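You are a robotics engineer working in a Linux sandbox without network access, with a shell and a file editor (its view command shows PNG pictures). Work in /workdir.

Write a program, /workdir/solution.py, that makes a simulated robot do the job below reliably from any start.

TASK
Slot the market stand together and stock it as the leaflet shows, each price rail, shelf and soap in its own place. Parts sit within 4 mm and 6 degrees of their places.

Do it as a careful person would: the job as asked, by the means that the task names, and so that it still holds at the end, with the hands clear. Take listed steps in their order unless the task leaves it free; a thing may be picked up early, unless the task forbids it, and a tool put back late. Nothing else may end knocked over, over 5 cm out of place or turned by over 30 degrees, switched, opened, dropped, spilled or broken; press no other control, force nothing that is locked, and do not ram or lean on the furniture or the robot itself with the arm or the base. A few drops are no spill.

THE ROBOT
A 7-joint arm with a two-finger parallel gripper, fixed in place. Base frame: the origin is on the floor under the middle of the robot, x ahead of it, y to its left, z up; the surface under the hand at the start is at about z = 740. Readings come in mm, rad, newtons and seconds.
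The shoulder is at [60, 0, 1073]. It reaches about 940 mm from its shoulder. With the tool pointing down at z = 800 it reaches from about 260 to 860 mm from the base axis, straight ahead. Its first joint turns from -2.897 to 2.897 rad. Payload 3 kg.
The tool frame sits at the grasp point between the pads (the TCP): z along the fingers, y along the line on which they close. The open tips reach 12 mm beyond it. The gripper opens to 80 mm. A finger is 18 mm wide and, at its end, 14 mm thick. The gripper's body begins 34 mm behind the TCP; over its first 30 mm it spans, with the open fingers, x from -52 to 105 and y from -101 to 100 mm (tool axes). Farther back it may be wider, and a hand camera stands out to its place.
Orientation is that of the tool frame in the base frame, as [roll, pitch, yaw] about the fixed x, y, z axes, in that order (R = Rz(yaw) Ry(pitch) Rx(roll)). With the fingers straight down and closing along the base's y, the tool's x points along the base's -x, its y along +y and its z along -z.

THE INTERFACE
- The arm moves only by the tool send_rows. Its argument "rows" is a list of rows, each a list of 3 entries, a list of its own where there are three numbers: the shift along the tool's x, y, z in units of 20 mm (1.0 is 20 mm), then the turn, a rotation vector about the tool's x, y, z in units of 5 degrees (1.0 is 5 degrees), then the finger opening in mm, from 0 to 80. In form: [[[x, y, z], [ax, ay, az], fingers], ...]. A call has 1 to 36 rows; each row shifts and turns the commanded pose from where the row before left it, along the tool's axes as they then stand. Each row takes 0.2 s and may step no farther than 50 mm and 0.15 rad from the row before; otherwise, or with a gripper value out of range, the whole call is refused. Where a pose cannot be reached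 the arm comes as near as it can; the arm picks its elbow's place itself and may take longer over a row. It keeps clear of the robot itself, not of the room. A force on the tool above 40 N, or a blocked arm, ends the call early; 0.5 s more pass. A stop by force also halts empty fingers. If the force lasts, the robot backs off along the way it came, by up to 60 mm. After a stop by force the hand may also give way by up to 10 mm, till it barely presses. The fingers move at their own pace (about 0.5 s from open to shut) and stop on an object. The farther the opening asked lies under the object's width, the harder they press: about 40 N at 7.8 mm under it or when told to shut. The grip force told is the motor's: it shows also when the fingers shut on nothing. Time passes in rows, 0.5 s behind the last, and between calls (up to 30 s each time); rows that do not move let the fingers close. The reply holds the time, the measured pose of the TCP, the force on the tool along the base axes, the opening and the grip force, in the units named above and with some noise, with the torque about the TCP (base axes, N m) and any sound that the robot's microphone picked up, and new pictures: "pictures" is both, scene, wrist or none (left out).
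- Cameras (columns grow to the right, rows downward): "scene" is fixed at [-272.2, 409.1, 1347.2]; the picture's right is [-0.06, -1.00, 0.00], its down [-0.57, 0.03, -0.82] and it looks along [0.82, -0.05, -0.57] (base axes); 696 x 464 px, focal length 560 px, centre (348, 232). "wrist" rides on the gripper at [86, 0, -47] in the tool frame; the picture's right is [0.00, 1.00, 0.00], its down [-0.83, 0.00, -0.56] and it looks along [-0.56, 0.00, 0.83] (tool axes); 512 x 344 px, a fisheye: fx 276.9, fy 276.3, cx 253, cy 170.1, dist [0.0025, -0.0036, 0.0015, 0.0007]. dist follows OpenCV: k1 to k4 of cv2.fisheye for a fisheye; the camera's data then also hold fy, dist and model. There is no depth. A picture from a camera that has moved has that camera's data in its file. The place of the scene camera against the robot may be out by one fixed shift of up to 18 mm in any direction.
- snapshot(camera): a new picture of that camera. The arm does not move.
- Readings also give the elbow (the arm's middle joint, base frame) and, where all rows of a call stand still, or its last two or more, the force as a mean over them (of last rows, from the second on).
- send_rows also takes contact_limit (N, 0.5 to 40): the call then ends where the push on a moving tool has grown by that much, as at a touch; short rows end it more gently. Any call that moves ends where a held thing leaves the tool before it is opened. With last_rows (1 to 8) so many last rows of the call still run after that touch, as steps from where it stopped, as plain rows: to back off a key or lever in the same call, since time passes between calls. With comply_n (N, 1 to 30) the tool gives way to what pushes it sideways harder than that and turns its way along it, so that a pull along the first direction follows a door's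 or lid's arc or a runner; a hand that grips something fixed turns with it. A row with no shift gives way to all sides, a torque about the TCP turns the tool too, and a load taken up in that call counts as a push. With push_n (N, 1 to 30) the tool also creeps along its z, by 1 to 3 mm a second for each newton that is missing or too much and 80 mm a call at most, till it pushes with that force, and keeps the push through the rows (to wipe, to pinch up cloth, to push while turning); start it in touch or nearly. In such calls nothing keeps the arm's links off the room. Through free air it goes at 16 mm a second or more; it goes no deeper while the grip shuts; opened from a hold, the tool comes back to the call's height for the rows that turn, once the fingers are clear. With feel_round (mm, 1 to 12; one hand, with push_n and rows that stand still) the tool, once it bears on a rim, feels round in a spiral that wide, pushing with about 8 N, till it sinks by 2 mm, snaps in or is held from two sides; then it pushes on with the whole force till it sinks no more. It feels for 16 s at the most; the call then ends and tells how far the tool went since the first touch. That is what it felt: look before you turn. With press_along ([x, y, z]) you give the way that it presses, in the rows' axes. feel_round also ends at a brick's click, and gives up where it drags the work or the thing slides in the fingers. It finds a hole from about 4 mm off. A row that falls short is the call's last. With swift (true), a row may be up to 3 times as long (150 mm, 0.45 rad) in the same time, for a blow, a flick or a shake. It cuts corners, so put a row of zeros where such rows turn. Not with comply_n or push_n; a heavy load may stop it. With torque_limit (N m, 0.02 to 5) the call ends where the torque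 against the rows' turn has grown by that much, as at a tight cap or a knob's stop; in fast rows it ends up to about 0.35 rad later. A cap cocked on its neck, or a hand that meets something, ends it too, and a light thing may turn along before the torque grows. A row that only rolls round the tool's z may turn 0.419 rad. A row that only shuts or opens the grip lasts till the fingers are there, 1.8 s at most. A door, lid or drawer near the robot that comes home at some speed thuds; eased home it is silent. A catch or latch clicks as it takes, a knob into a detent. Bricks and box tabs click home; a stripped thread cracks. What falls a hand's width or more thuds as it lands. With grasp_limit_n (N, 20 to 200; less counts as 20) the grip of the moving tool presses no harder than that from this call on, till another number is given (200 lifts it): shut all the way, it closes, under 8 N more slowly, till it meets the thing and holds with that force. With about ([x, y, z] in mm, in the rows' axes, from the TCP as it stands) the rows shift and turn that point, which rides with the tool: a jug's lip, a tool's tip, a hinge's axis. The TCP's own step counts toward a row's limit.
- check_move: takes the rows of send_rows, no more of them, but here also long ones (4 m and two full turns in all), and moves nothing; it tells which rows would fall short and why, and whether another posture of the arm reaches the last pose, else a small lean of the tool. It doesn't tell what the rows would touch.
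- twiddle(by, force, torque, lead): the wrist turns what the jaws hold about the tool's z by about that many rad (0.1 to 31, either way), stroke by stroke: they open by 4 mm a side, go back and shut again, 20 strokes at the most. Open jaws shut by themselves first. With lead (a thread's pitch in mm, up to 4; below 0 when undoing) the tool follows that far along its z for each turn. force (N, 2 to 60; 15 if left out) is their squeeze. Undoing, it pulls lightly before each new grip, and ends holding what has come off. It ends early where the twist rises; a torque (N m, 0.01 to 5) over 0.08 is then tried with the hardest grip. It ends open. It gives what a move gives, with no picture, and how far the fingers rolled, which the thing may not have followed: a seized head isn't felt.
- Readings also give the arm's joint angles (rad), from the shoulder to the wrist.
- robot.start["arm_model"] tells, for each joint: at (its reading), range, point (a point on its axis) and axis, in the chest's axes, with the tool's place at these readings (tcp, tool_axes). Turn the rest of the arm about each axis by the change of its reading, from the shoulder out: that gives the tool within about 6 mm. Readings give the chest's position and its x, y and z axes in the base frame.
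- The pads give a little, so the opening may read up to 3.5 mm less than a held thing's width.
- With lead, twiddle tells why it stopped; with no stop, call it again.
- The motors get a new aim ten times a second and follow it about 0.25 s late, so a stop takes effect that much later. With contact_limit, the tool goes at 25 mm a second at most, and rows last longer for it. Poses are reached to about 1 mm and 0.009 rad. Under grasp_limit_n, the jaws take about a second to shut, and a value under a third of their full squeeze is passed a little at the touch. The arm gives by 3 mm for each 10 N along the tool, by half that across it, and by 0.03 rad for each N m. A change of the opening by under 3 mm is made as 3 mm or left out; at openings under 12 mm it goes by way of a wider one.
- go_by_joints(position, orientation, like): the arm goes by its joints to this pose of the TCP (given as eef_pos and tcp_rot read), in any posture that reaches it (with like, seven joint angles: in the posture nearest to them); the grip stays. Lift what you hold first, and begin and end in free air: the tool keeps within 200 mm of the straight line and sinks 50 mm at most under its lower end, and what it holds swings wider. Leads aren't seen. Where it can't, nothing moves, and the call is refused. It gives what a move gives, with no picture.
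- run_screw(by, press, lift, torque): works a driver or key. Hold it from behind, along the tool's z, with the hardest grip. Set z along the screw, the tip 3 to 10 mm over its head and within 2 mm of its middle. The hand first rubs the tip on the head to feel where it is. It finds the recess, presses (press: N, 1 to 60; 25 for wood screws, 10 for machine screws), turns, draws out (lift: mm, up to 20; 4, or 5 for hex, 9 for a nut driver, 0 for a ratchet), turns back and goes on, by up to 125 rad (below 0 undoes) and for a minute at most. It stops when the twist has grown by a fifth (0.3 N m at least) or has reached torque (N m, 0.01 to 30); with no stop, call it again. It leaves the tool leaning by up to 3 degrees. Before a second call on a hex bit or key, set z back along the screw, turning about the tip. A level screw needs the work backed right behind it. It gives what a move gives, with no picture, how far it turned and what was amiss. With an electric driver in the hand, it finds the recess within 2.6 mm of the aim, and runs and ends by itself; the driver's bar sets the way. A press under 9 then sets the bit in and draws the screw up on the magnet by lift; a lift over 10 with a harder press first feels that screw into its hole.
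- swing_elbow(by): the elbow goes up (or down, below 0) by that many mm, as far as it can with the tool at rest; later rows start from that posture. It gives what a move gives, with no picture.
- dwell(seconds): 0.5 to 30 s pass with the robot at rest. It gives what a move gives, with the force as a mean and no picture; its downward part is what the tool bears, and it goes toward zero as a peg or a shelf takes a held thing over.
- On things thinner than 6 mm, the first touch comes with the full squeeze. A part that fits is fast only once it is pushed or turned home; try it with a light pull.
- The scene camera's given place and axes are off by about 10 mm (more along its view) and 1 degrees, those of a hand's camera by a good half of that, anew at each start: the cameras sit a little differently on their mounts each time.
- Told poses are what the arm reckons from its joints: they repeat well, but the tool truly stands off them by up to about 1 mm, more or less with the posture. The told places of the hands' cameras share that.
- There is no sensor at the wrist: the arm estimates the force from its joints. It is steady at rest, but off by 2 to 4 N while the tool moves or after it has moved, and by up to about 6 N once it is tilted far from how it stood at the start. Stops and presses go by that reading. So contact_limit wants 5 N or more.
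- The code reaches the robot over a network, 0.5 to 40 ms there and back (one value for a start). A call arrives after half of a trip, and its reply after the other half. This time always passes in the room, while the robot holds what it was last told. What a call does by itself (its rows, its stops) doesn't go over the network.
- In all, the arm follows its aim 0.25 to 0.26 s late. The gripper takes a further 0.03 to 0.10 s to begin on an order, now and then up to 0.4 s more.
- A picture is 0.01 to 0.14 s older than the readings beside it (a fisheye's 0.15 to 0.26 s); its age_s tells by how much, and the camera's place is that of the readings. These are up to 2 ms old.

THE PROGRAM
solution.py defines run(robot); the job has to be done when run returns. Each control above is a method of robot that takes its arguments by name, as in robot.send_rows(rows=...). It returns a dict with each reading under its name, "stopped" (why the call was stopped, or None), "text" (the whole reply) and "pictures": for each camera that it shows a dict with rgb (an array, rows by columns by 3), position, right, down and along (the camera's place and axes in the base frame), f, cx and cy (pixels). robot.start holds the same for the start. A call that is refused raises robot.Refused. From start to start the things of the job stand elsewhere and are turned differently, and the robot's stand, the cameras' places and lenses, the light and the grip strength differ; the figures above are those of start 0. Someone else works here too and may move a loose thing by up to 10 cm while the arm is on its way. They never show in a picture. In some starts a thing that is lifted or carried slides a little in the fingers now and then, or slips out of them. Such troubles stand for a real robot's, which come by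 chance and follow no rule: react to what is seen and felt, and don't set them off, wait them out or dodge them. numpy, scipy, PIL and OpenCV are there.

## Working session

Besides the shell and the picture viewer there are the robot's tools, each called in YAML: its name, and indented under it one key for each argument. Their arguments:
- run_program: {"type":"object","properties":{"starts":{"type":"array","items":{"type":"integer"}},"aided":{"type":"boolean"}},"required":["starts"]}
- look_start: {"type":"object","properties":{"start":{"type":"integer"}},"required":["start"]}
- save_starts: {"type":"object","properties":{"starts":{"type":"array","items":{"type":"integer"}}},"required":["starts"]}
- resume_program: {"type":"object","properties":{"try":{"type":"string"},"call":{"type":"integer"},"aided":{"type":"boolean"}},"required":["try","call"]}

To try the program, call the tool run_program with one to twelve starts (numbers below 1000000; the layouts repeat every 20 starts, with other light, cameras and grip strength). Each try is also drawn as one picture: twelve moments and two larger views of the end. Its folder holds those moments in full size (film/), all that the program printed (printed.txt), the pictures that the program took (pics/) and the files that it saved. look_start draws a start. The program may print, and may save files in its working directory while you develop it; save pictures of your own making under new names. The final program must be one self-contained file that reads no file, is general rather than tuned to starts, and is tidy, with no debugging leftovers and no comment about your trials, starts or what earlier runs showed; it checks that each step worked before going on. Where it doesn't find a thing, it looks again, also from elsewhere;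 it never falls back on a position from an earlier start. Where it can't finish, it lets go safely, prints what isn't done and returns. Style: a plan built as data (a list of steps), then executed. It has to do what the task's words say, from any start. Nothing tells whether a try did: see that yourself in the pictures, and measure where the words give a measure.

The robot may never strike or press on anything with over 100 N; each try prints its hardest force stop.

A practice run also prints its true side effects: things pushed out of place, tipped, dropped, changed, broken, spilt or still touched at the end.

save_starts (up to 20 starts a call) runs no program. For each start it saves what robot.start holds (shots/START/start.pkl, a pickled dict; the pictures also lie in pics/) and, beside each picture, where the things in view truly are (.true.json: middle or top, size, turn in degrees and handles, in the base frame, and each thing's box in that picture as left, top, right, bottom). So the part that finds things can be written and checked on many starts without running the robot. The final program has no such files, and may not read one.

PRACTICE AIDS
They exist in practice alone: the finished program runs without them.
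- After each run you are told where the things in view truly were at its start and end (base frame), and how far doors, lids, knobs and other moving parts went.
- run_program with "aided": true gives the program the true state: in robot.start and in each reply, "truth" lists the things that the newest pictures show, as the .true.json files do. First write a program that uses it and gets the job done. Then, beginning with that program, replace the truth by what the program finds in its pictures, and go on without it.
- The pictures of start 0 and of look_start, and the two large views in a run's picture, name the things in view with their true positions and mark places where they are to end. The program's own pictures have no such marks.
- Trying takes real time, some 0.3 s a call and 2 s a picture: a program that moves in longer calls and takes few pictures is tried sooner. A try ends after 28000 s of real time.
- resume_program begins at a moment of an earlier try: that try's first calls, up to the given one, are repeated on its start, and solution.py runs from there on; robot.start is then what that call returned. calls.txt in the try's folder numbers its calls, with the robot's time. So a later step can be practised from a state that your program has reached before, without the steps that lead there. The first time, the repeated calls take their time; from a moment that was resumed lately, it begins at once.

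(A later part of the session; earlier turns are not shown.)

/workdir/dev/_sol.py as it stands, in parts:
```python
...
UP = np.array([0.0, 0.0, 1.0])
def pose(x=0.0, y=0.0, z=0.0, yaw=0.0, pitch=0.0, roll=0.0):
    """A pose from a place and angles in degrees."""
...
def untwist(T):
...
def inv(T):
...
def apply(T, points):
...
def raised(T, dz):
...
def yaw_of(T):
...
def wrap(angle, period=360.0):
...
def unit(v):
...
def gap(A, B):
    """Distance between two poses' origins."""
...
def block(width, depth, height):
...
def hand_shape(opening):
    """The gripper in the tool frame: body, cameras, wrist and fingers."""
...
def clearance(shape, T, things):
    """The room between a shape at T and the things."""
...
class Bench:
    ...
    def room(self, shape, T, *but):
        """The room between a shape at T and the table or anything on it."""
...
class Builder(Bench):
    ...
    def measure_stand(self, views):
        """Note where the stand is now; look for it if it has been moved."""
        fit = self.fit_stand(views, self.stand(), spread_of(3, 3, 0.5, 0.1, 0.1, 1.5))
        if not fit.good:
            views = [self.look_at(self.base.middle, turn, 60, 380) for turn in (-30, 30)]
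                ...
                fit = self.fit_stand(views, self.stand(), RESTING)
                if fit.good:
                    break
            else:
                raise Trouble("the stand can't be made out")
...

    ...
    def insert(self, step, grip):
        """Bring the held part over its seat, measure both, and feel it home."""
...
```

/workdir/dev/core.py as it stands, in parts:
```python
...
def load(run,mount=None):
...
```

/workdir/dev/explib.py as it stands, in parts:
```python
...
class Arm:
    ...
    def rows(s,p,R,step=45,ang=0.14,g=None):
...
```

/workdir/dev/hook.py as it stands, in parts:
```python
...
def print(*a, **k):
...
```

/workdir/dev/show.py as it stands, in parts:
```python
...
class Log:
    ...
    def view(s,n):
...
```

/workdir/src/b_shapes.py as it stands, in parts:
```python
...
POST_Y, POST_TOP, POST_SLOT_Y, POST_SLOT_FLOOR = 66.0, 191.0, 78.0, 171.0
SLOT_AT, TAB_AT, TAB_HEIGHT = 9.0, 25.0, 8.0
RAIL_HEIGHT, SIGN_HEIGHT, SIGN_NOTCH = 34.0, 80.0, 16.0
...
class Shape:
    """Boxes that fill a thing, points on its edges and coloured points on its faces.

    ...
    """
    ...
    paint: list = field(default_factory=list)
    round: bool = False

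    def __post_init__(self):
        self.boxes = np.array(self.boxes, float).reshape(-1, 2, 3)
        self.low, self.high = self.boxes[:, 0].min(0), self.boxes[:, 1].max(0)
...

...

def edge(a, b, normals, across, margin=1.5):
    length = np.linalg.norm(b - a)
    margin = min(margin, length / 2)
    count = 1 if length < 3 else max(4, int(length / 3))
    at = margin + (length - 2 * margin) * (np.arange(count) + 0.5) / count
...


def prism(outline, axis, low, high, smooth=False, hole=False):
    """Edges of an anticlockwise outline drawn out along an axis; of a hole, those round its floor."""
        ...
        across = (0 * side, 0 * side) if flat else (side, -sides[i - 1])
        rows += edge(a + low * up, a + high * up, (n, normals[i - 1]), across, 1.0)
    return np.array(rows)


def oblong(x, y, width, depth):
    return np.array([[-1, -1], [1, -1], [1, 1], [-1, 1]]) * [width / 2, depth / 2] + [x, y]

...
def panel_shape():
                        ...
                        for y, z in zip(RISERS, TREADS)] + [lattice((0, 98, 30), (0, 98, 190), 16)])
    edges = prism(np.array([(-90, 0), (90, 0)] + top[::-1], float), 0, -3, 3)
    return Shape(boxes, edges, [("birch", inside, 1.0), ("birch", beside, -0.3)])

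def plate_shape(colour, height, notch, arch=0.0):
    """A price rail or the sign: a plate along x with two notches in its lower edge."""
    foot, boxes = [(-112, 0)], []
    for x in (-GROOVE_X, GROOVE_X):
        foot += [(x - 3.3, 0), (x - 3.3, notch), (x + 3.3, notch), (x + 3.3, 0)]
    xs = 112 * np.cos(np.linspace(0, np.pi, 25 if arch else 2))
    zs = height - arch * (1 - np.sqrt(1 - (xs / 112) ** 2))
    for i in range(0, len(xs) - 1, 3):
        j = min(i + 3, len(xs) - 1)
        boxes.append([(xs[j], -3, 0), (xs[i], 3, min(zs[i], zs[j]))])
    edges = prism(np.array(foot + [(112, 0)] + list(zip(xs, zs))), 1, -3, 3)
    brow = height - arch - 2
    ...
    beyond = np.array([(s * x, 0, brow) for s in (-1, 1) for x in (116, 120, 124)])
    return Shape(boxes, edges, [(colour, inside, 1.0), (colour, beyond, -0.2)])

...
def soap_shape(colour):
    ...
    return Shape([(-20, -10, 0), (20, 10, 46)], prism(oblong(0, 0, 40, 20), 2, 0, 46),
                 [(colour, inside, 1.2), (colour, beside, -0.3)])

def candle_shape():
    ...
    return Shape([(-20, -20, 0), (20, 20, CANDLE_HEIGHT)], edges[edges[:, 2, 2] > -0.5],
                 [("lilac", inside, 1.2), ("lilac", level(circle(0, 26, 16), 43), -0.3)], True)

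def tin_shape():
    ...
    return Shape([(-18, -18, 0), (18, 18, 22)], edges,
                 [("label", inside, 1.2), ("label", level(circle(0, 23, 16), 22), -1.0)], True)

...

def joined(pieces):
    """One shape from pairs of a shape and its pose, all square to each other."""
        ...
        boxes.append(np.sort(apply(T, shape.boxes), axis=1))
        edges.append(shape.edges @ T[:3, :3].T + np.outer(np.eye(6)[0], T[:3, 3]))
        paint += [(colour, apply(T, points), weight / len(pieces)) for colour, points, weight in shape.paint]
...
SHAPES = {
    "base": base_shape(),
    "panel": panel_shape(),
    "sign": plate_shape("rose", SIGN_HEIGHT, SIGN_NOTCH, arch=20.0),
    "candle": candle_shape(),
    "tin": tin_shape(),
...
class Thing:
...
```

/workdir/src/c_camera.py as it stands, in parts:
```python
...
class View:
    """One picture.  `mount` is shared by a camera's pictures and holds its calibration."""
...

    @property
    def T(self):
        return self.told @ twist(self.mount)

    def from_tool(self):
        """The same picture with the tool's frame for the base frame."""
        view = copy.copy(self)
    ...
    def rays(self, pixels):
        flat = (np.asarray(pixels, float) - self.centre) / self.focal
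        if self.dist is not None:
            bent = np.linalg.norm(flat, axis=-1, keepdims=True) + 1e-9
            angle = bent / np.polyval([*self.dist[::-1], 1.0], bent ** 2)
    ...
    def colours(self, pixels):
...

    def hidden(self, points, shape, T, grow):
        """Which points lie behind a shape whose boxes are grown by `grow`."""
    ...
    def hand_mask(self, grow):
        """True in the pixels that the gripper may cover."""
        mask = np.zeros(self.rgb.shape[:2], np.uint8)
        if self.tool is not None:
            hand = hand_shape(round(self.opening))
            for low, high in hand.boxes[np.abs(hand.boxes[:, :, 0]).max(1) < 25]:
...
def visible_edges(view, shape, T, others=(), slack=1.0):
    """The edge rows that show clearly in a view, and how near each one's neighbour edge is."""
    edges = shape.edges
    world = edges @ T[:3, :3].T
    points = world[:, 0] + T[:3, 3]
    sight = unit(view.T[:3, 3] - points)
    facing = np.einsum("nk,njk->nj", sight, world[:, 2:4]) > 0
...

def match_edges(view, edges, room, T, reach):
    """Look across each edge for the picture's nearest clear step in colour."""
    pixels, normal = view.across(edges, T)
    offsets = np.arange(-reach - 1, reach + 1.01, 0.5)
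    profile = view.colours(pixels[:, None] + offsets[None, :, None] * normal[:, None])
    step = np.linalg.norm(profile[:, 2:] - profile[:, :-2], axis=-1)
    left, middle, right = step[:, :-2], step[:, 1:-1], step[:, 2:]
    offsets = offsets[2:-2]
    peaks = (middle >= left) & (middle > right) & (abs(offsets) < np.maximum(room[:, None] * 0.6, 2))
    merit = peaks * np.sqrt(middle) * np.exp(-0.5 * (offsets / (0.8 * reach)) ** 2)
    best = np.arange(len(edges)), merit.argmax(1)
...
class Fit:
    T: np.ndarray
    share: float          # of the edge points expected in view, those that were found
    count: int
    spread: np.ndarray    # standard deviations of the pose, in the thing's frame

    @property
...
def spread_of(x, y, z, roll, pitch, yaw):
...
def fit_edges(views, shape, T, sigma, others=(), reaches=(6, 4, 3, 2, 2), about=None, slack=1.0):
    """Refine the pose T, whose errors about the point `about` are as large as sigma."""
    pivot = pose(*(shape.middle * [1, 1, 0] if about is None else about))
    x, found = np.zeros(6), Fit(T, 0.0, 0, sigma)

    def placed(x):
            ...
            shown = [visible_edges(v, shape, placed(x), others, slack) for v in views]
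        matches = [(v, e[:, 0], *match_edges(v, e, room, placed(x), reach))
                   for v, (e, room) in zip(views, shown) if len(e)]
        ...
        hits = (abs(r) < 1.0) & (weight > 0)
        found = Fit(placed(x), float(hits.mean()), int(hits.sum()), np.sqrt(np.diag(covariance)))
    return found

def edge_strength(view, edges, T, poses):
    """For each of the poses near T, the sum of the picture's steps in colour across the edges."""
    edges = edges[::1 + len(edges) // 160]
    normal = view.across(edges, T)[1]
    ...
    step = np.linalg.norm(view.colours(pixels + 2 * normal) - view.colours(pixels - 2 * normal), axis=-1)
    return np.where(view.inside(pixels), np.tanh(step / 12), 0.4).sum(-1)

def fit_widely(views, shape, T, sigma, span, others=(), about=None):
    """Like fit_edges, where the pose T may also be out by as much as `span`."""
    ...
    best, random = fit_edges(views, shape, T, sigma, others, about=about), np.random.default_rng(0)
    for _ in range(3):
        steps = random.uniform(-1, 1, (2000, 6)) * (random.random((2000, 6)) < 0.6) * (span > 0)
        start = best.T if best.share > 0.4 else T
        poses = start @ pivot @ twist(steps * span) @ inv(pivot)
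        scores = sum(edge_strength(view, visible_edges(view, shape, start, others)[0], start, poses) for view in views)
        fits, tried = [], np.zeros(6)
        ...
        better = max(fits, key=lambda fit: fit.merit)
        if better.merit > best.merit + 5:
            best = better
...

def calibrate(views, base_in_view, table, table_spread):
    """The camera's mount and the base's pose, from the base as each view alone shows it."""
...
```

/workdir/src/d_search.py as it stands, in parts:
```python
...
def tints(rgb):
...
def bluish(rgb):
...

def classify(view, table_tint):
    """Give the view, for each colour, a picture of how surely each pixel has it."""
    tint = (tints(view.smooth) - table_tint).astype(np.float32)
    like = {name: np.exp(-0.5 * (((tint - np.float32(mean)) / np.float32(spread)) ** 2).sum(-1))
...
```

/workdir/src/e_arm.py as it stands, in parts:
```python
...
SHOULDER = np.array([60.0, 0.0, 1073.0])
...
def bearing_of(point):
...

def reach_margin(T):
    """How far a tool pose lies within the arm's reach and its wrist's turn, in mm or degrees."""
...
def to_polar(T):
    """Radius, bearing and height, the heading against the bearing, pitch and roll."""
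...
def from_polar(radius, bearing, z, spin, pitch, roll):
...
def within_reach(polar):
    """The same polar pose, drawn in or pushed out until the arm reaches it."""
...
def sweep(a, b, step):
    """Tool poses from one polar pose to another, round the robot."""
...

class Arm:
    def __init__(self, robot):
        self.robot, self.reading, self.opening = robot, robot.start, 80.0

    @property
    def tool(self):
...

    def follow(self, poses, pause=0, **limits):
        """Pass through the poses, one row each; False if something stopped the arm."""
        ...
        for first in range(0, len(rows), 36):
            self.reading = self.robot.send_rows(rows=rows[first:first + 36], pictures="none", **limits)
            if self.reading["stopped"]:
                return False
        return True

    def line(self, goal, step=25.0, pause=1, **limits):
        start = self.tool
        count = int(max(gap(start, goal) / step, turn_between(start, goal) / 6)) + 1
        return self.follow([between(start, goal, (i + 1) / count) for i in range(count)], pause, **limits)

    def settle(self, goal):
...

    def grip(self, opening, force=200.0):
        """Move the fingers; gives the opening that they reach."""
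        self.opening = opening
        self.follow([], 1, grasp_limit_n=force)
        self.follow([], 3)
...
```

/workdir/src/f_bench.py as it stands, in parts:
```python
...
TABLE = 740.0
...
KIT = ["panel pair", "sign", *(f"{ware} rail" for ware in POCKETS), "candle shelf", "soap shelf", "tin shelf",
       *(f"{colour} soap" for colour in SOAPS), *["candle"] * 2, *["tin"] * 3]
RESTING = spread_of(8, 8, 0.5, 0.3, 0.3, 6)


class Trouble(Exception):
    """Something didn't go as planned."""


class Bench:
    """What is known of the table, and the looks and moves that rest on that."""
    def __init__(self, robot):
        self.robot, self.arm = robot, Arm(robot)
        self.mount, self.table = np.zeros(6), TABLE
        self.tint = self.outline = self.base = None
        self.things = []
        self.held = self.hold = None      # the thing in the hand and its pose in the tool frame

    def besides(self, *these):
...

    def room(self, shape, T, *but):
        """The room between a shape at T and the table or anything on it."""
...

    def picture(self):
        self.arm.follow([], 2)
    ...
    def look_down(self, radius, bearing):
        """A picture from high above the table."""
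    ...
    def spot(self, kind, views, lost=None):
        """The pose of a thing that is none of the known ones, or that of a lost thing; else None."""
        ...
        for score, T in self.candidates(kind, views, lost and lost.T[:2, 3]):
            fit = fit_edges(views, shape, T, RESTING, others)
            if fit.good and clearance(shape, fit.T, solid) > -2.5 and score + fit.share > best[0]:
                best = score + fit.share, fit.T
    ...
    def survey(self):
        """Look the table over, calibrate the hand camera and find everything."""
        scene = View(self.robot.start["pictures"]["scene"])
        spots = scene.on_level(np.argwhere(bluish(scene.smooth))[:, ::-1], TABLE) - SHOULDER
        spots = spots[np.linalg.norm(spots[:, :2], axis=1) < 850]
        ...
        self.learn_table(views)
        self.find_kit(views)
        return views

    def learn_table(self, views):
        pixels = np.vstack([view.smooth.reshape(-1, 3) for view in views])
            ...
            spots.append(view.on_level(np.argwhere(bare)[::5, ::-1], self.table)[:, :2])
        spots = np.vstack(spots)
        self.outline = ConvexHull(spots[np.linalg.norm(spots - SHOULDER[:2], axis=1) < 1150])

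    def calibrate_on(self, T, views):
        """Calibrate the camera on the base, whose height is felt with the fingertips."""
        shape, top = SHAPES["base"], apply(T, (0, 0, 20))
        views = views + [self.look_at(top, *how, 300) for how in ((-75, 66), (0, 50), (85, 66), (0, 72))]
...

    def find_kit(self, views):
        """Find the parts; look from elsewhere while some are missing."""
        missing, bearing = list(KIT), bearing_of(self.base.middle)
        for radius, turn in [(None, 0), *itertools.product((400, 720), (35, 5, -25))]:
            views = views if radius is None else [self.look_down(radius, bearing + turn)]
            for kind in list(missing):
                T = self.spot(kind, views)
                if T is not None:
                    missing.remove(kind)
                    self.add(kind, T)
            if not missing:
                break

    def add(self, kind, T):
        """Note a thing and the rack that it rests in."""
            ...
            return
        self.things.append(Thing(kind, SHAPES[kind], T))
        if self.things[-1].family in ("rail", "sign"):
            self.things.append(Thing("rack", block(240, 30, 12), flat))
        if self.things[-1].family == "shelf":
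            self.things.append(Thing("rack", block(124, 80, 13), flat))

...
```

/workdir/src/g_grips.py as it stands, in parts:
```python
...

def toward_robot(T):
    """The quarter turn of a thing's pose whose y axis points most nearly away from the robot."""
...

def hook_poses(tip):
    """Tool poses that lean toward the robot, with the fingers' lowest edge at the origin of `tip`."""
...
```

```bash
cd /workdir && python - <<'EOF'
p='/workdir/src/b_shapes.py'; s=open(p).read()
s=s.replace('''    round: bool = False

    def __post_init__''','''    round: bool = False
    colour: str = None                # beside every edge, if there is one such

    def __post_init__''')
s=s.replace('''def oblong(''','''def chamfered(outline, sizes):
    """The outline with each corner cut off by its size."""
    outline = np.array(outline, float)
    before, after = unit(np.roll(outline, 1, 0) - outline), unit(np.roll(outline, -1, 0) - outline)
    return np.array([point for corner, size, *sides in zip(outline, sizes, before, after)
                     for point in ([corner + size * side for side in sides] if size else [corner])])


def oblong(''')
s=s.replace('''    edges = prism(np.array([(-90, 0), (90, 0)] + top[::-1], float), 0, -3, 3)
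    return Shape(boxes, edges, [("birch", inside, 1.0), ("birch", beside, -0.3)])''','''    leads = CHAMFER * np.array([0, 1, 0, 0, 1, 0, 1, 1, 0, 0] * 3 + [0, 1, 0, 0, 1, 0, 0, 0])
    edges = prism(chamfered([*top, (90, 0), (-90, 0)], leads)[::-1], 0, -3, 3)
    return Shape(boxes, edges, [("birch", inside, 1.0), ("birch", beside, -0.3)], colour="birch")''')
s=s.replace("SLOT_AT, TAB_AT, TAB_HEIGHT = 9.0, 25.0, 8.0","SLOT_AT, TAB_AT, TAB_HEIGHT, CHAMFER = 9.0, 25.0, 8.0, 1.2")
s=s.replace('''25 if arch else 2))''','''13 if arch else 2))''')
s=s.replace('''    for i in range(0, len(xs) - 1, 3):
        j = min(i + 3, len(xs) - 1)
        boxes.append([(xs[j], -3, 0), (xs[i], 3, min(zs[i], zs[j]))])
''','''    boxes = [[(x1, -3, 0), (x0, 3, min(z0, z1))] for x0, x1, z0, z1 in zip(xs, xs[1:], zs, zs[1:])]
''').replace("foot, boxes = [(-112, 0)], []","foot = [(-112, 0)]")
s=s.replace("[(colour, inside, 1.0), (colour, beyond, -0.2)])","[(colour, inside, 1.0), (colour, beyond, -0.2)], colour=colour)")
s=s.replace("[(colour, inside, 1.2), (colour, beside, -0.3)])","[(colour, inside, 1.2), (colour, beside, -0.3)], colour=colour)")
s=s.replace('''43), -0.3)], True)''','''43), -0.3)], True, "lilac")''')
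s=s.replace('''22), -1.0)], True)''','''22), -1.0)], True, "label")''')
open(p,'w').write(s)
p='/workdir/src/c_camera.py'; s=open(p).read()
s=s.replace('''def match_edges(view, edges, room, T, reach):
    """Look across each edge for the picture's nearest clear step in colour."""''','''def match_edges(view, edges, room, T, reach, colour=None):
    """Look across each edge for the picture's nearest clear step, best one beside the thing's colour."""''')
s=s.replace('''    profile = view.colours(pixels[:, None] + offsets[None, :, None] * normal[:, None])
    step = np.linalg.norm(profile[:, 2:] - profile[:, :-2], axis=-1)
    left, middle, right = step[:, :-2], step[:, 1:-1], step[:, 2:]
    offsets = offsets[2:-2]
    peaks = (middle >= left) & (middle > right) & (abs(offsets) < np.maximum(room[:, None] * 0.6, 2))
''','''    lines = pixels[:, None] + offsets[None, :, None] * normal[:, None]
    profile = view.colours(lines)
    step = np.linalg.norm(profile[:, 2:] - profile[:, :-2], axis=-1)
    left, middle, right = step[:, :-2], step[:, 1:-1], step[:, 2:]
    offsets = offsets[2:-2]
    peaks = (middle >= left) & (middle > right) & (abs(offsets) < np.maximum(room[:, None] * 0.6, 2))
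    peaks = peaks * view.beside(colour, lines[:, 2:-2], normal[:, None])
''')
s=s.replace('''    def hidden(self''','''    def beside(self, colour, pixels, normal):
        """1 where the colour lies on either side of the pixels, much less where it doesn't."""
        if colour is None:
            return 1.0
        sides = [map_coordinates(self.classes[colour], np.moveaxis(side[..., ::-1], -1, 0), order=1)
                 for side in (pixels + 1.5 * normal, pixels - 1.5 * normal)]
        return np.clip(0.15 + 2 * np.maximum(*sides), 0, 1)

    def hidden(self''')
s=s.replace("match_edges(v, e, room, placed(x), reach))","match_edges(v, e, room, placed(x), reach, shape.colour))")
s=s.replace('''def edge_strength(view, edges, T, poses):
    """For each of the poses near T, the sum of the picture's steps in colour across the edges."""
''','''def edge_strength(view, shape, T, others, poses):
    """For each of the poses near T, the sum of the picture's steps in colour across the edges."""
    edges = visible_edges(view, shape, T, others)[0]
''')
s=s.replace("np.tanh(step / 12), 0.4).sum(-1)","np.tanh(step / 12) * view.beside(shape.colour, pixels, normal), 0.4).sum(-1)")
s=s.replace("edge_strength(view, visible_edges(view, shape, start, others)[0], start, poses)","edge_strength(view, shape, start, others, poses)")
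s=s.replace('''    share: float          # of the edge points expected in view, those that were found
    count: int
''','''    share: float          # of the edge points expected in view, those that were found
    count: int
    merit: float          # for comparing fits: the clear edge points found, less those missed
''').replace('''
    @property
    def merit(self):
        """The edge points found, less those missed."""
        return self.count * (2 - 1 / max(self.share, 0.01))
''','')
s=s.replace("Fit(T, 0.0, 0, sigma)","Fit(T, 0.0, 0, -np.inf, sigma)")
s=s.replace("        found = Fit(placed(x), float(hits.mean()), int(hits.sum()), np.sqrt(np.diag(covariance)))","        merit = np.sum(np.where(hits, np.minimum(2 * weight, 1) - r ** 2 / 2, -1)) - np.sum((x / sigma) ** 2) / 4\n        found = Fit(placed(x), float(hits.mean()), int(hits.sum()), merit, np.sqrt(np.diag(covariance)))")
s=s.replace("better.merit > best.merit + 5","better.merit > best.merit + 4")
open(p,'w').write(s)
EOF
python dev/t19.py
```

```text
21 panel  0.93 [-0.3  1.7  0.3  0.1  0.  -0.1] 0.2s 0.2/0.1(0.93) 0.2/0.0(0.94) 0.3/0.1(0.94) 0.3/0.1(0.94) 0.1/0.0(0.93) 0.3/0.1(0.93)
42 panel  0.91 [-0.5  0.6  0.5  0.4  0.1  0. ] 0.3s 0.1/0.1(0.91) 0.1/0.0(0.91) 0.2/0.1(0.91) 0.1/0.1(0.91) 0.1/0.0(0.91) 0.1/0.0(0.91)
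43 panel  0.87 [0.1 1.3 0.6 0.1 0.1 0.1] 0.3s 0.2/0.1(0.85) 2.4/0.2(0.85) 0.2/0.1(0.85) 0.2/0.1(0.85) 0.2/0.0(0.85) 0.2/0.0(0.85)
44 panel H 0.88 [-0.1  0.4  1.3 -0.1  0.  -0.2] 0.3s 0.1/0.4(0.86) 0.0/0.1(0.88) 0.1/0.0(0.88) 0.1/0.1(0.88) 7.5/1.7(0.81) 0.0/0.0(0.89)
77 sign  1.00 [-0.6 -0.3  0.2 -0.1  0.  -0.1] 0.2s 0.1/0.1(1.00) 9.9/0.1(0.87) 0.1/0.1(1.00) 0.1/0.1(1.00) 0.1/0.1(1.00) 0.2/0.1(1.00)
78 sign  0.98 [ 0.1 -0.4 -0.1  0.2 -0.1 -0. ] 0.1s 0.1/0.1(0.98) 0.2/0.1(0.98) 0.1/0.1(0.98) 0.2/0.1(0.98) 0.1/0.1(0.98) 0.1/0.1(0.98)
79 sign H 0.89 [-0.4 -0.1 -0.1 -0.  -0.1 -0.1] 0.1s 0.8/0.1(0.87) 4.2/0.6(0.91) 4.9/0.9(0.96) 1.6/0.3(0.91) 5.7/0.9(0.89) 0.8/0.1(0.89)
80 tin rail  1.00 [ 0.4 -0.6 -0.  -0.1 -0.1 -0.2] 0.1s 0.0/0.1(1.00) 0.1/0.1(1.00) 0.0/0.1(1.00) 0.1/0.1(1.00) 0.0/0.1(1.00) 3.2/0.2(0.99)
81 tin rail  1.00 [-0.5  0.1 -0.2  0.2  0.   0. ] 0.1s 4.8/0.1(0.98) 4.8/0.1(0.98) 0.3/0.2(0.99) 4.8/0.2(0.98) 3.8/0.2(0.98) 0.2/0.2(1.00)
82 tin rail H 0.93 [ 0.4 -0.5 -0.2 -0.2  0.4 -0.1] 0.1s 1.8/0.4(0.99) 1.4/0.4(0.93) 1.2/0.4(0.94) 1.1/0.3(0.92) 1.9/0.6(0.91) 0.2/0.1(0.92)
90 soap rail H 0.93 [-0.5 -0.4 -0.8  0.   0.2 -0.1] 0.1s 0.1/0.1(0.93) 0.3/0.1(0.94) 1.8/0.5(0.99) 2.5/0.7(0.95) 1.0/0.3(0.99) 1.2/0.4(0.93)
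96 candle rail  1.00 [10.1 -0.3 -0.   0.2  0.1 -0.2] 0.3s 0.1/0.1(1.00) 0.1/0.1(1.00) 0.1/0.1(0.99) 0.1/0.1(1.00) 0.1/0.1(1.00) 0.1/0.1(1.00)
97 candle rail  0.95 [ 3.1  0.1  0.1 -0.1 -0.1  0. ] 0.1s 7.9/0.1(0.99) 8.0/0.1(0.99) 6.6/0.1(1.00) 8.0/0.1(0.99) 7.9/0.1(0.99) 8.0/0.1(0.99)
98 candle rail H 0.89 [ 6.2 -0.4 -3.2 -0.1 -3.9 -0.2] 0.2s 6.2/3.2(0.71) 12.3/0.5(0.58) 0.2/0.2(0.91) 5.7/0.9(0.83) 0.1/0.1(0.91) 0.1/0.1(0.93)
100 candle rail H 0.85 [ 7.   0.2 -2.7  0.  -3.1  0. ] 0.2s 0.8/0.2(0.86) 0.6/0.3(0.90) 0.2/0.2(0.88) 0.6/0.2(0.88) 0.6/0.1(0.90) 0.6/0.3(0.88)
```

```bash
cd /workdir && python - <<'EOF'
p='/workdir/src/b_shapes.py'; s=open(p).read()
s=s.replace('''def edge(a, b, normals, across, margin=1.5):''','''def edge(a, b, normals, across, margin=1.5, least=4):''').replace("max(4, int(length / 3))","max(least, int(length / 3))")
s=s.replace("smooth=False, hole=False):","smooth=False, hole=False, least=4):").replace("(n, normals[i - 1]), across, 1.0)","(n, normals[i - 1]), across, 1.0, least)")
s=s.replace("list(zip(xs, zs))), 1, -3, 3)","list(zip(xs, zs))), 1, -3, 3, least=12)")
open(p,'w').write(s)
EOF
python dev/t19.py | tail -11
```

```text
77 sign  1.00 [-0.6 -0.3  0.2 -0.1  0.  -0.1] 0.2s 0.1/0.0(1.00) 0.2/0.1(1.00) 0.1/0.1(1.00) 0.1/0.1(1.00) 0.1/0.1(1.00) 0.3/0.2(1.00)
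78 sign  0.98 [ 0.2 -0.4 -0.   0.2 -0.1 -0. ] 0.2s 0.1/0.1(0.98) 0.2/0.1(0.98) 0.1/0.1(0.98) 0.2/0.1(0.98) 0.1/0.1(0.98) 0.1/0.1(0.98)
79 sign H 0.90 [-0.4 -0.1 -0.2 -0.  -0.1 -0.1] 0.1s 0.8/0.1(0.90) 2.2/0.4(0.94) 3.7/0.6(0.91) 2.8/0.4(0.90) 3.4/0.5(0.92) 2.8/0.4(0.91)
80 tin rail  1.00 [ 0.3 -0.6 -0.1 -0.1 -0.1 -0.2] 0.2s 0.1/0.0(1.00) 0.0/0.1(1.00) 0.1/0.0(1.00) 0.1/0.1(1.00) 0.1/0.0(1.00) 0.1/0.0(1.00)
81 tin rail  1.00 [-0.5  0.1 -0.2  0.2  0.   0. ] 0.2s 4.7/0.1(0.97) 4.7/0.1(0.97) 4.7/0.3(0.97) 4.7/0.2(0.97) 4.7/0.2(0.97) 0.2/0.2(1.00)
82 tin rail H 0.95 [ 0.4 -0.5 -0.3 -0.2  0.4 -0.1] 0.1s 1.9/0.5(0.92) 2.1/0.5(0.99) 0.8/0.2(0.94) 0.1/0.0(0.95) 0.9/0.3(0.93) 0.2/0.1(0.94)
90 soap rail H 0.96 [-0.9 -0.3 -2.3 -0.1 -0.2 -0.1] 0.2s 1.1/0.3(0.96) 1.3/0.4(0.94) 2.5/0.7(0.98) 0.6/0.1(0.95) 0.1/0.1(0.96) 0.3/0.1(0.96)
96 candle rail  1.00 [10.1 -0.2 -0.1  0.4  0.1 -0.2] 0.5s 0.1/0.1(1.00) 0.1/0.1(1.00) 0.1/0.1(1.00) 1.3/0.1(0.91) 0.1/0.1(1.00) 0.1/0.0(1.00)
97 candle rail  0.97 [11.   0.2 -0.   0.  -0.1  0. ] 0.3s 1.3/0.0(1.00) 1.3/0.0(1.00) 1.3/0.1(1.00) 0.1/0.1(0.97) 1.3/0.1(1.00) 1.3/0.1(1.00)
98 candle rail H 0.83 [ 5.2  0.7 -8.6  0.3 -4.8 -0.5] 0.3s 0.5/0.2(0.83) 0.1/0.1(0.83) 0.8/0.2(0.85) 0.6/0.2(0.84) 0.1/0.1(0.81) 1.1/0.3(0.85)
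100 candle rail H 0.90 [ 7.2  0.1 -1.3  0.2 -2.7  0. ] 0.2s 1.7/0.5(0.89) 1.0/0.3(0.89) 0.6/0.2(0.91) 0.2/0.1(0.91) 1.4/0.3(0.90) 0.3/0.1(0.90)
```

```bash
cd /workdir && python - <<'EOF'
p='/workdir/src/b_shapes.py'; s=open(p).read()
s=s.replace('''def joined(pieces):''','''def edges_at(edges, T):
    return edges @ T[:3, :3].T + np.outer(np.eye(6)[0], T[:3, 3])


def joined(pieces):''').replace("edges.append(shape.edges @ T[:3, :3].T + np.outer(np.eye(6)[0], T[:3, 3]))","edges.append(edges_at(shape.edges, T))")
open(p,'w').write(s)
p='/workdir/src/c_camera.py'; s=open(p).read()
s=s.replace('''        if self.tool is not None:
            hand = hand_shape''','''        if self.dist is not None:
            hand = hand_shape''').replace('"""True in the pixels that the gripper may cover."""','"""True in the pixels of the hand camera that the gripper may cover."""')
s=s.replace('''    world = edges @ T[:3, :3].T
    points = world[:, 0] + T[:3, 3]
''','''    world = edges_at(edges, T)
    points = world[:, 0]
''')
s=s.replace('''def calibrate(views,''','''def align(view, things, middle):
    """Correct a camera's mount so that its picture agrees with the things round `middle`."""
    edges = [edges_at(visible_edges(view, thing.shape, thing.T, [t for t in things if t is not thing])[0], thing.T)
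             for thing in things if thing.shape.paint]
    everything = Shape(np.zeros((2, 3)), np.vstack(edges))
    fit = fit_widely([view], everything, np.eye(4), spread_of(15, 15, 15, 1, 1, 1), spread_of(50, 50, 0, 0, 0, 2),
                     about=middle)
    view.mount[:] = untwist(inv(view.told) @ inv(fit.T) @ view.T)
    return fit.good


def calibrate(views,''')
open(p,'w').write(s)
p='/workdir/src/d_search.py'; s=open(p).read()
s=s.replace('''def classify(''','''def table_tint(views):
    pixels = np.vstack([view.smooth.reshape(-1, 3) for view in views])
    return np.median(tints(pixels[bluish(pixels)]), 0) if bluish(pixels).any() else np.zeros(3)


def classify(''').replace("def classify(view, table_tint):","def classify(view, table):").replace("(tints(view.smooth) - table_tint)","(tints(view.smooth) - table)")
open(p,'w').write(s)
EOF
cat > dev/t20.py <<'EOF'
import sys,time,json; sys.path.insert(0,'/workdir/dev')
from show import *
K={'stand base':'base','stepped side panel':'panel','price rail':'tin rail','arched sign':'sign','balm tin':'tin','guest soap':'pink soap','votive candle':'candle'}
ims=[]
for st in range(20):
    S=pickle.load(open(f'/workdir/shots/{st}/start.pkl','rb')); v=View(S['pictures']['scene']); classify(v,table_tint([v]))
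    d=json.load(open(f'/workdir/shots/{st}/pics/000_scene.true.json')); d=d if isinstance(d,list) else d['things']
    th=[Thing(k,SHAPES[k],pose(*t['centre'][:2],t['foot_top_z'][0],t['yaw'])) for t in d for k in [K.get(t['name'],t['name'])] if k in SHAPES]
    b=[t for t in th if t.kind=='base'][0]
    t=time.time(); ok=align(v,th,b.middle); m1=v.mount.copy(); ok2=align(v,th,b.middle)
    sh=[fit_edges([v],t.shape,t.T,spread_of(.1,.1,.1,.01,.01,.01),[o for o in th if o is not t],reaches=(2,)).share for t in th if t.family in('base','shelf','panel','rail')]
    print(st,ok,ok2,m1[:3].round(),np.degrees(m1[3:]).round(1),v.mount[:3].round(),np.round(sh,1),f'{time.time()-t:.1f}s')
EOF
python dev/t20.py
```

```text
0 True True [-19.   0.   5.] [ 0.3 -0.1  0.4] [-19.   0.   5.] [1.  0.6 0.6 0.9 0.8 0.8 0.9 1.  0.9] 1.1s
1 True True [ 9.  3. 21.] [ 0.1  0.5 -0.7] [ 9.  3. 21.] [1.  0.9 0.8 0.7 0.6 0.8 0.9 0.9 0.9] 1.0s
2 True True [  0.  -5. -15.] [0.3 0.3 0.2] [  0.  -5. -15.] [1.  0.8 0.8 0.8 0.8 0.7 1.  0.9 1. ] 0.8s
3 True True [ 4. -0.  1.] [-0.1  0.6  1. ] [ 4. -0.  1.] [1.  0.8 0.7 0.8 1.  0.8 1.  1.  1. ] 1.0s
4 True True [4. 6. 6.] [-0.4  0.6 -0.1] [4. 6. 6.] [1.  0.8 0.9 0.6 0.8 0.9 1.  0.9 1. ] 1.0s
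5 True True [-7. -4.  3.] [ 0.   0.1 -0.9] [-7. -4.  2.] [1.  0.7 0.7 0.6 0.9 0.8 1.  1.  1. ] 0.8s
6 True True [-5.  9. -3.] [ 0.4  0.4 -0.5] [-5.  9. -3.] [1.  0.9 0.9 0.8 0.9 0.9 1.  0.9 0.9] 0.9s
7 True True [ 3. 15.  5.] [ 0.5  1.  -0.4] [ 3. 15.  5.] [1.  0.9 0.9 0.8 0.9 0.9 1.  0.9 0.9] 1.2s
8 True True [-6.  6. 17.] [ 0.4  0.3 -0.4] [-6.  6. 17.] [1.  0.9 0.6 0.6 0.8 0.7 0.9 1.  1. ] 1.1s
9 True True [  0.  -7. -17.] [-0.3 -1.7 -1.4] [  0.  -5. -17.] [1.  0.8 0.8 0.7 0.9 0.8 1.  1.  1. ] 1.0s
10 True True [ 2.  6. -3.] [ 0.2  0.2 -0. ] [ 1.  6. -3.] [1.  0.8 0.8 0.4 0.6 0.6 1.  1.  0.9] 1.1s
11 True True [ 2.  0. -2.] [0.  0.3 0.3] [ 2.  0. -2.] [1.  0.8 0.9 0.7 0.7 0.9 0.7 0.6 0.9] 1.1s
12 True True [-7. -3.  6.] [-0.4 -0.5  0.1] [-6. -3.  6.] [1.  0.8 0.8 0.9 0.9 0.7 1.  1.  1. ] 1.0s
13 True True [ 1. -6. 15.] [1.1 0.2 0.1] [ 1. -6. 15.] [1.  0.9 0.8 0.7 0.7 0.8 0.9 0.9 0.9] 1.0s
14 True True [-0.  1.  5.] [-0.3  0.5  0.5] [-0.  1.  5.] [1.  0.9 0.9 0.7 0.7 0.7 1.  1.  0.9] 1.2s
15 True True [-4. -2.  4.] [ 0.6  1.3 -0.9] [-4. -2.  4.] [1.  1.  0.8 0.7 0.7 0.8 1.  1.  1. ] 1.1s
16 True True [-4. -6. 21.] [ 0.  -0.5 -0.4] [-4. -6. 21.] [1.  0.9 0.8 0.6 0.6 0.8 0.9 0.9 1. ] 1.5s
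17 True True [-2. 10. 13.] [ 0.1  0.1 -0.3] [-1. 10. 13.] [1.  0.9 0.7 0.6 0.6 0.7 1.  0.9 0.9] 1.5s
18 True True [-10.  -2.  -9.] [ 0.9 -0.2  0.3] [-9. -2. -9.] [1.  0.9 0.8 0.9 0.9 0.9 1.  0.9 1. ] 1.1s
19 True True [ 3. -4.  5.] [-0.8 -0.6 -0.3] [ 3. -4.  5.] [1.  0.9 0.9 0.8 0.9 0.7 1.  1.  1. ] 1.3s
```

```bash
cd /workdir
python - <<'EOF'
import json,numpy as np
for st in range(20):
    d=json.load(open(f'/workdir/shots/{st}/pics/000_scene.true.json')); d=d if isinstance(d,list) else d['things']
    o=[]
    for n in ('stand base','stepped side panel','price rail','tin shelf'):
        t=[t for t in d if t['name']==n][0]; b=np.degrees(np.arctan2(t['centre'][1],t['centre'][0]-60)); o.append(f"{n.split()[-1]} r{np.hypot(t['centre'][0]-60,t['centre'][1]):.0f} {(t['yaw']+90-b+180)%360-180:.0f}")
    print(st,' | '.join(o))
EOF
```

```text
0 base r671 9 | panel r771 8 | rail r619 33 | shelf r701 -10
1 base r655 -77 | panel r712 27 | rail r560 38 | shelf r620 -14
2 base r630 -4 | panel r661 6 | rail r513 27 | shelf r704 -31
3 base r656 82 | panel r729 18 | rail r573 34 | shelf r739 -25
4 base r562 1 | panel r679 29 | rail r515 31 | shelf r629 -25
5 base r628 3 | panel r704 19 | rail r557 29 | shelf r674 -20
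6 base r596 12 | panel r704 7 | rail r544 48 | shelf r613 -10
7 base r750 -3 | panel r784 8 | rail r605 26 | shelf r787 -10
8 base r656 -7 | panel r736 14 | rail r558 28 | shelf r705 -24
9 base r606 161 | panel r665 6 | rail r501 35 | shelf r638 -25
10 base r705 -0 | panel r774 39 | rail r595 25 | shelf r781 -27
11 base r682 -107 | panel r776 -6 | rail r552 13 | shelf r770 -27
12 base r611 13 | panel r648 28 | rail r518 45 | shelf r571 -21
13 base r694 -5 | panel r798 35 | rail r637 30 | shelf r717 -18
14 base r634 -7 | panel r697 8 | rail r536 26 | shelf r757 -25
15 base r737 5 | panel r780 -6 | rail r586 35 | shelf r719 -15
16 base r717 17 | panel r857 25 | rail r734 35 | shelf r711 -7
17 base r661 -94 | panel r712 14 | rail r494 26 | shelf r780 -28
18 base r735 102 | panel r833 -1 | rail r677 42 | shelf r749 -11
19 base r712 1 | panel r814 18 | rail r616 23 | shelf r794 -20
```

```bash
cd /workdir && python - <<'EOF'
p='/workdir/src/e_arm.py'; s=open(p).read()
s=s.replace('''class Arm:
    def __init__(self, robot):
        self.robot, self.reading, self.opening = robot, robot.start, 80.0
''','''def nearest_reached(T):
    return from_polar(*within_reach(to_polar(T)))


class Trouble(Exception):
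    """Something didn't go as planned."""


class Arm:
    def __init__(self, robot):
        self.robot, self.reading, self.opening = robot, robot.start, 80.0
        self.least_opening = -np.inf      # below this the fingers have lost what they held
''')
s=s.replace('''            self.reading = self.robot.send_rows(rows=rows[first:first + 36], pictures="none", **limits)
            if self.reading["stopped"]:
                return False
        return True
''','''            try:
                self.reading = self.robot.send_rows(rows=rows[first:first + 36], pictures="none", **limits)
            except self.robot.Refused as refusal:
                raise Trouble(f"a move was refused: {refusal}") from refusal
            if self.empty:
                raise Trouble("it has slipped out of the fingers")
            if self.reading["stopped"]:
                return False
        return True
''')
s=s.replace('''    def follow(self''','''    @property
    def empty(self):
        return self.reading["opening"] < self.least_opening

    def follow(self''')
s=s.replace('''    def grip(self, opening, force=200.0):
        """Move the fingers; gives the opening that they reach."""
        self.opening = opening
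''','''    def feel_round(self):
        """Press down gently and circle until what is held sinks in."""
        self.follow([], 3, push_n=12, feel_round=4, press_along=(-UP @ self.tool[:3, :3]).tolist())

    def rise(self, height, step=12.0):
        return self.line(nearest_reached(raised(self.tool, height)), step)

    def grip(self, opening, force=200.0):
        """Move the fingers; gives the opening that they reach."""
        self.opening, self.least_opening = opening, -np.inf
''')
open(p,'w').write(s)

p='/workdir/src/f_bench.py'; s=open(p).read()
s=s.replace('''class Trouble(Exception):
    """Something didn't go as planned."""


''','')
s=s.replace("RESTING = spread_of(8, 8, 0.5, 0.3, 0.3, 6)","RESTING = spread_of(4, 4, 0.3, 0.1, 0.1, 4)\nASTRAY = spread_of(14, 14, 0, 0, 0, 4)\nGOODS_TOP = 46.0")
s=s.replace('''        self.mount, self.table = np.zeros(6), TABLE
        self.tint = self.outline = self.base = None
        self.things = []
''','''        self.mount, self.scene_mount, self.table = np.zeros(6), np.zeros(6), TABLE
        self.tint = self.outline = self.base = None
        self.things, self.missing = [], list(KIT)
''')
a=s.index("    def room(self"); b=s.index("    def picture(self")
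s=s[:a]+'''    def room(self, shape, T, *but, floor=0.0):
        """The room between a shape at T and the table or anything on it."""
        middles, halves = shape.boxes.mean(1), np.diff(shape.boxes, axis=1)[:, 0] / 2
        lowest = (apply(T, middles)[:, 2] - halves @ abs(T[2, :3])).min()
        return min(lowest - self.table - floor, clearance(shape, T, self.besides(*but)))

    def hand_room(self, tool, floor=0.0):
        room = self.room(hand_shape(round(self.arm.reading["opening"])), tool, floor=floor)
        return min(room, self.room(self.held.shape, tool @ self.hold, floor=floor)) if self.held else room

    def travel(self, goal):
        """Go to a tool pose by the lowest way that keeps clear of everything, also of moved goods."""
        a, b = to_polar(self.arm.tool), to_polar(goal)
        first, last = ((min(18.0, self.hand_room(T)) - 1, 0.0) for T in (self.arm.tool, goal))
        cruise = 20.0, GOODS_TOP
        ways = [([a, b], [min(first, last) if gap(self.arm.tool, goal) < 90 else cruise])]
        for rise, inward in itertools.product((0, 30, 60, 100, 150, 220), (0, 70)):
            tops = [within_reach(np.r_[end[0] - inward, end[1], max(a[2], b[2]) + rise, end[3:]]) for end in (a, b)]
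            ways.append(([a, *tops, b], [first, cruise, last]))
        best = -np.inf
        for corners, needs in ways:
            legs = [sweep(p, q, 30.0) for p, q in zip(corners, corners[1:])]
            spare = min(self.hand_room(T, floor) - need for leg, (need, floor) in zip(legs, needs) for T in leg)
            if spare > best:
                best, path = spare, [T for leg in legs for T in leg + leg[-1:]]
            if spare >= 0:
                break
        if not self.arm.follow(path):
            raise Trouble(f"the arm was {self.arm.reading['stopped']}")

    def scene(self, shot=None):
        view = View(shot or self.robot.snapshot(camera="scene")["pictures"]["scene"], self.scene_mount, self.arm.tool)
        classify(view, table_tint([view]))
        return view

'''+s[b:]
s=s.replace('''            fit = fit_edges(views, shape, T, RESTING, others)
            if fit.good and clearance''','''            fit = fit_widely(views, shape, T, RESTING, ASTRAY * (shape.radius > 50), others)
            if fit.share > 0.7 and fit.good and clearance''')
s=s.replace('''        scene = View(self.robot.start["pictures"]["scene"])
''','''        scene = self.scene(self.robot.start["pictures"]["scene"])
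''')
s=s.replace('''        self.find_kit(views)
        return views
''','''        self.find_kit(views)
        align(scene, self.things, self.base.middle)
        return views
''')
s=s.replace('''        pixels = np.vstack([view.smooth.reshape(-1, 3) for view in views])
        if not bluish(pixels).any():
            raise Trouble("the table is nowhere to be seen")
        self.tint, spots = np.median(tints(pixels[bluish(pixels)]), 0), []
''','''        self.tint, spots = table_tint(views), []
''')
s=s.replace('''        spots = np.vstack(spots)
        self.outline = ConvexHull(spots[np.linalg.norm(spots - SHOULDER[:2], axis=1) < 1150])
''','''        spots = np.vstack(spots)
        spots = spots[np.linalg.norm(spots - SHOULDER[:2], axis=1) < 1150]
        if len(spots) < 100:
            raise Trouble("the table is nowhere to be seen")
        self.outline = ConvexHull(spots)
''')
a=s.index("    def find_kit(self"); b=s.index("    def add(self")
s=s[:a]+'''    def find_kit(self, views):
        """Find the missing parts in the views, or else from elsewhere."""
        bearing = bearing_of(self.base.middle)
        for radius, turn in [(None, 0), *itertools.product((400, 720), (35, 5, -25))]:
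            views = views if radius is None else [self.look_down(radius, bearing + turn)]
            for kind in list(self.missing) if views else []:
                T = self.spot(kind, views)
                if T is not None:
                    self.missing.remove(kind)
                    self.add(kind, T)
            if not self.missing:
                break

'''+s[b:]
s=s.replace('''        self.things.append(Thing(kind, SHAPES[kind], T))
        if self.things[-1].family in ("rail", "sign"):
            self.things.append(Thing("rack", block(240, 30, 12), flat))
        if self.things[-1].family == "shelf":
''','''        thing = Thing(kind, SHAPES[kind], T)
        self.things.append(thing)
        if thing.family in ("rail", "sign"):
            thing.T = toward_robot(T, 180)
            self.things.append(Thing("rack", block(240, 30, 12), flat))
        if thing.family == "shelf":
''')
open(p,'w').write(s)

p='/workdir/src/g_grips.py'; s=open(p).read()
a=s.index("def toward_robot"); b=s.index("def hook_poses")
s=s[:a]+s[b:]
open(p,'w').write(s)
p='/workdir/src/e_arm.py'; s=open(p).read()
s=s.replace('''def reach_margin''','''def toward_robot(T, step=90):
    """A thing's pose, turned by steps until its y axis points most nearly away from the robot."""
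    return T @ pose(yaw=step * np.round(wrap(bearing_of(T[:3, 3]) - 90 - yaw_of(T)) / step))


def reach_margin''',1)
open(p,'w').write(s)
p='/workdir/src/c_camera.py'; s=open(p).read()
s=s.replace('''    for _ in range(3):
        steps = random''','''    for _ in range(3 * span.any()):
        steps = random''')
s=s.replace('''    view.mount[:] = untwist(inv(view.told) @ inv(fit.T) @ view.T)
    return fit.good
''','''    if fit.good:
        view.mount[:] = untwist(inv(view.told) @ inv(fit.T) @ view.T)
''')
open(p,'w').write(s)
EOF
grep -n "spread" src/c_camera.py | head -20
```

```text
148:    for spread in (2 * scale, scale, scale, scale, scale):
149:        w = weight / (1 + ((r + J @ dx) / spread) ** 2) ** 2 / max(1.0, scale) ** 2
161:    spread: np.ndarray    # standard deviations of the pose, in the thing's frame
168:def spread_of(x, y, z, roll, pitch, yaw):
237:    fit = fit_widely([view], everything, np.eye(4), spread_of(15, 15, 15, 1, 1, 1), spread_of(50, 50, 0, 0, 0, 2),
243:def calibrate(views, base_in_view, table, table_spread):
247:    sigma = np.r_[spread_of(12, 12, 12, 1.5, 1.5, 1.5), spread_of(60, 60, table_spread, 0.05, 0.05, 5)]
```

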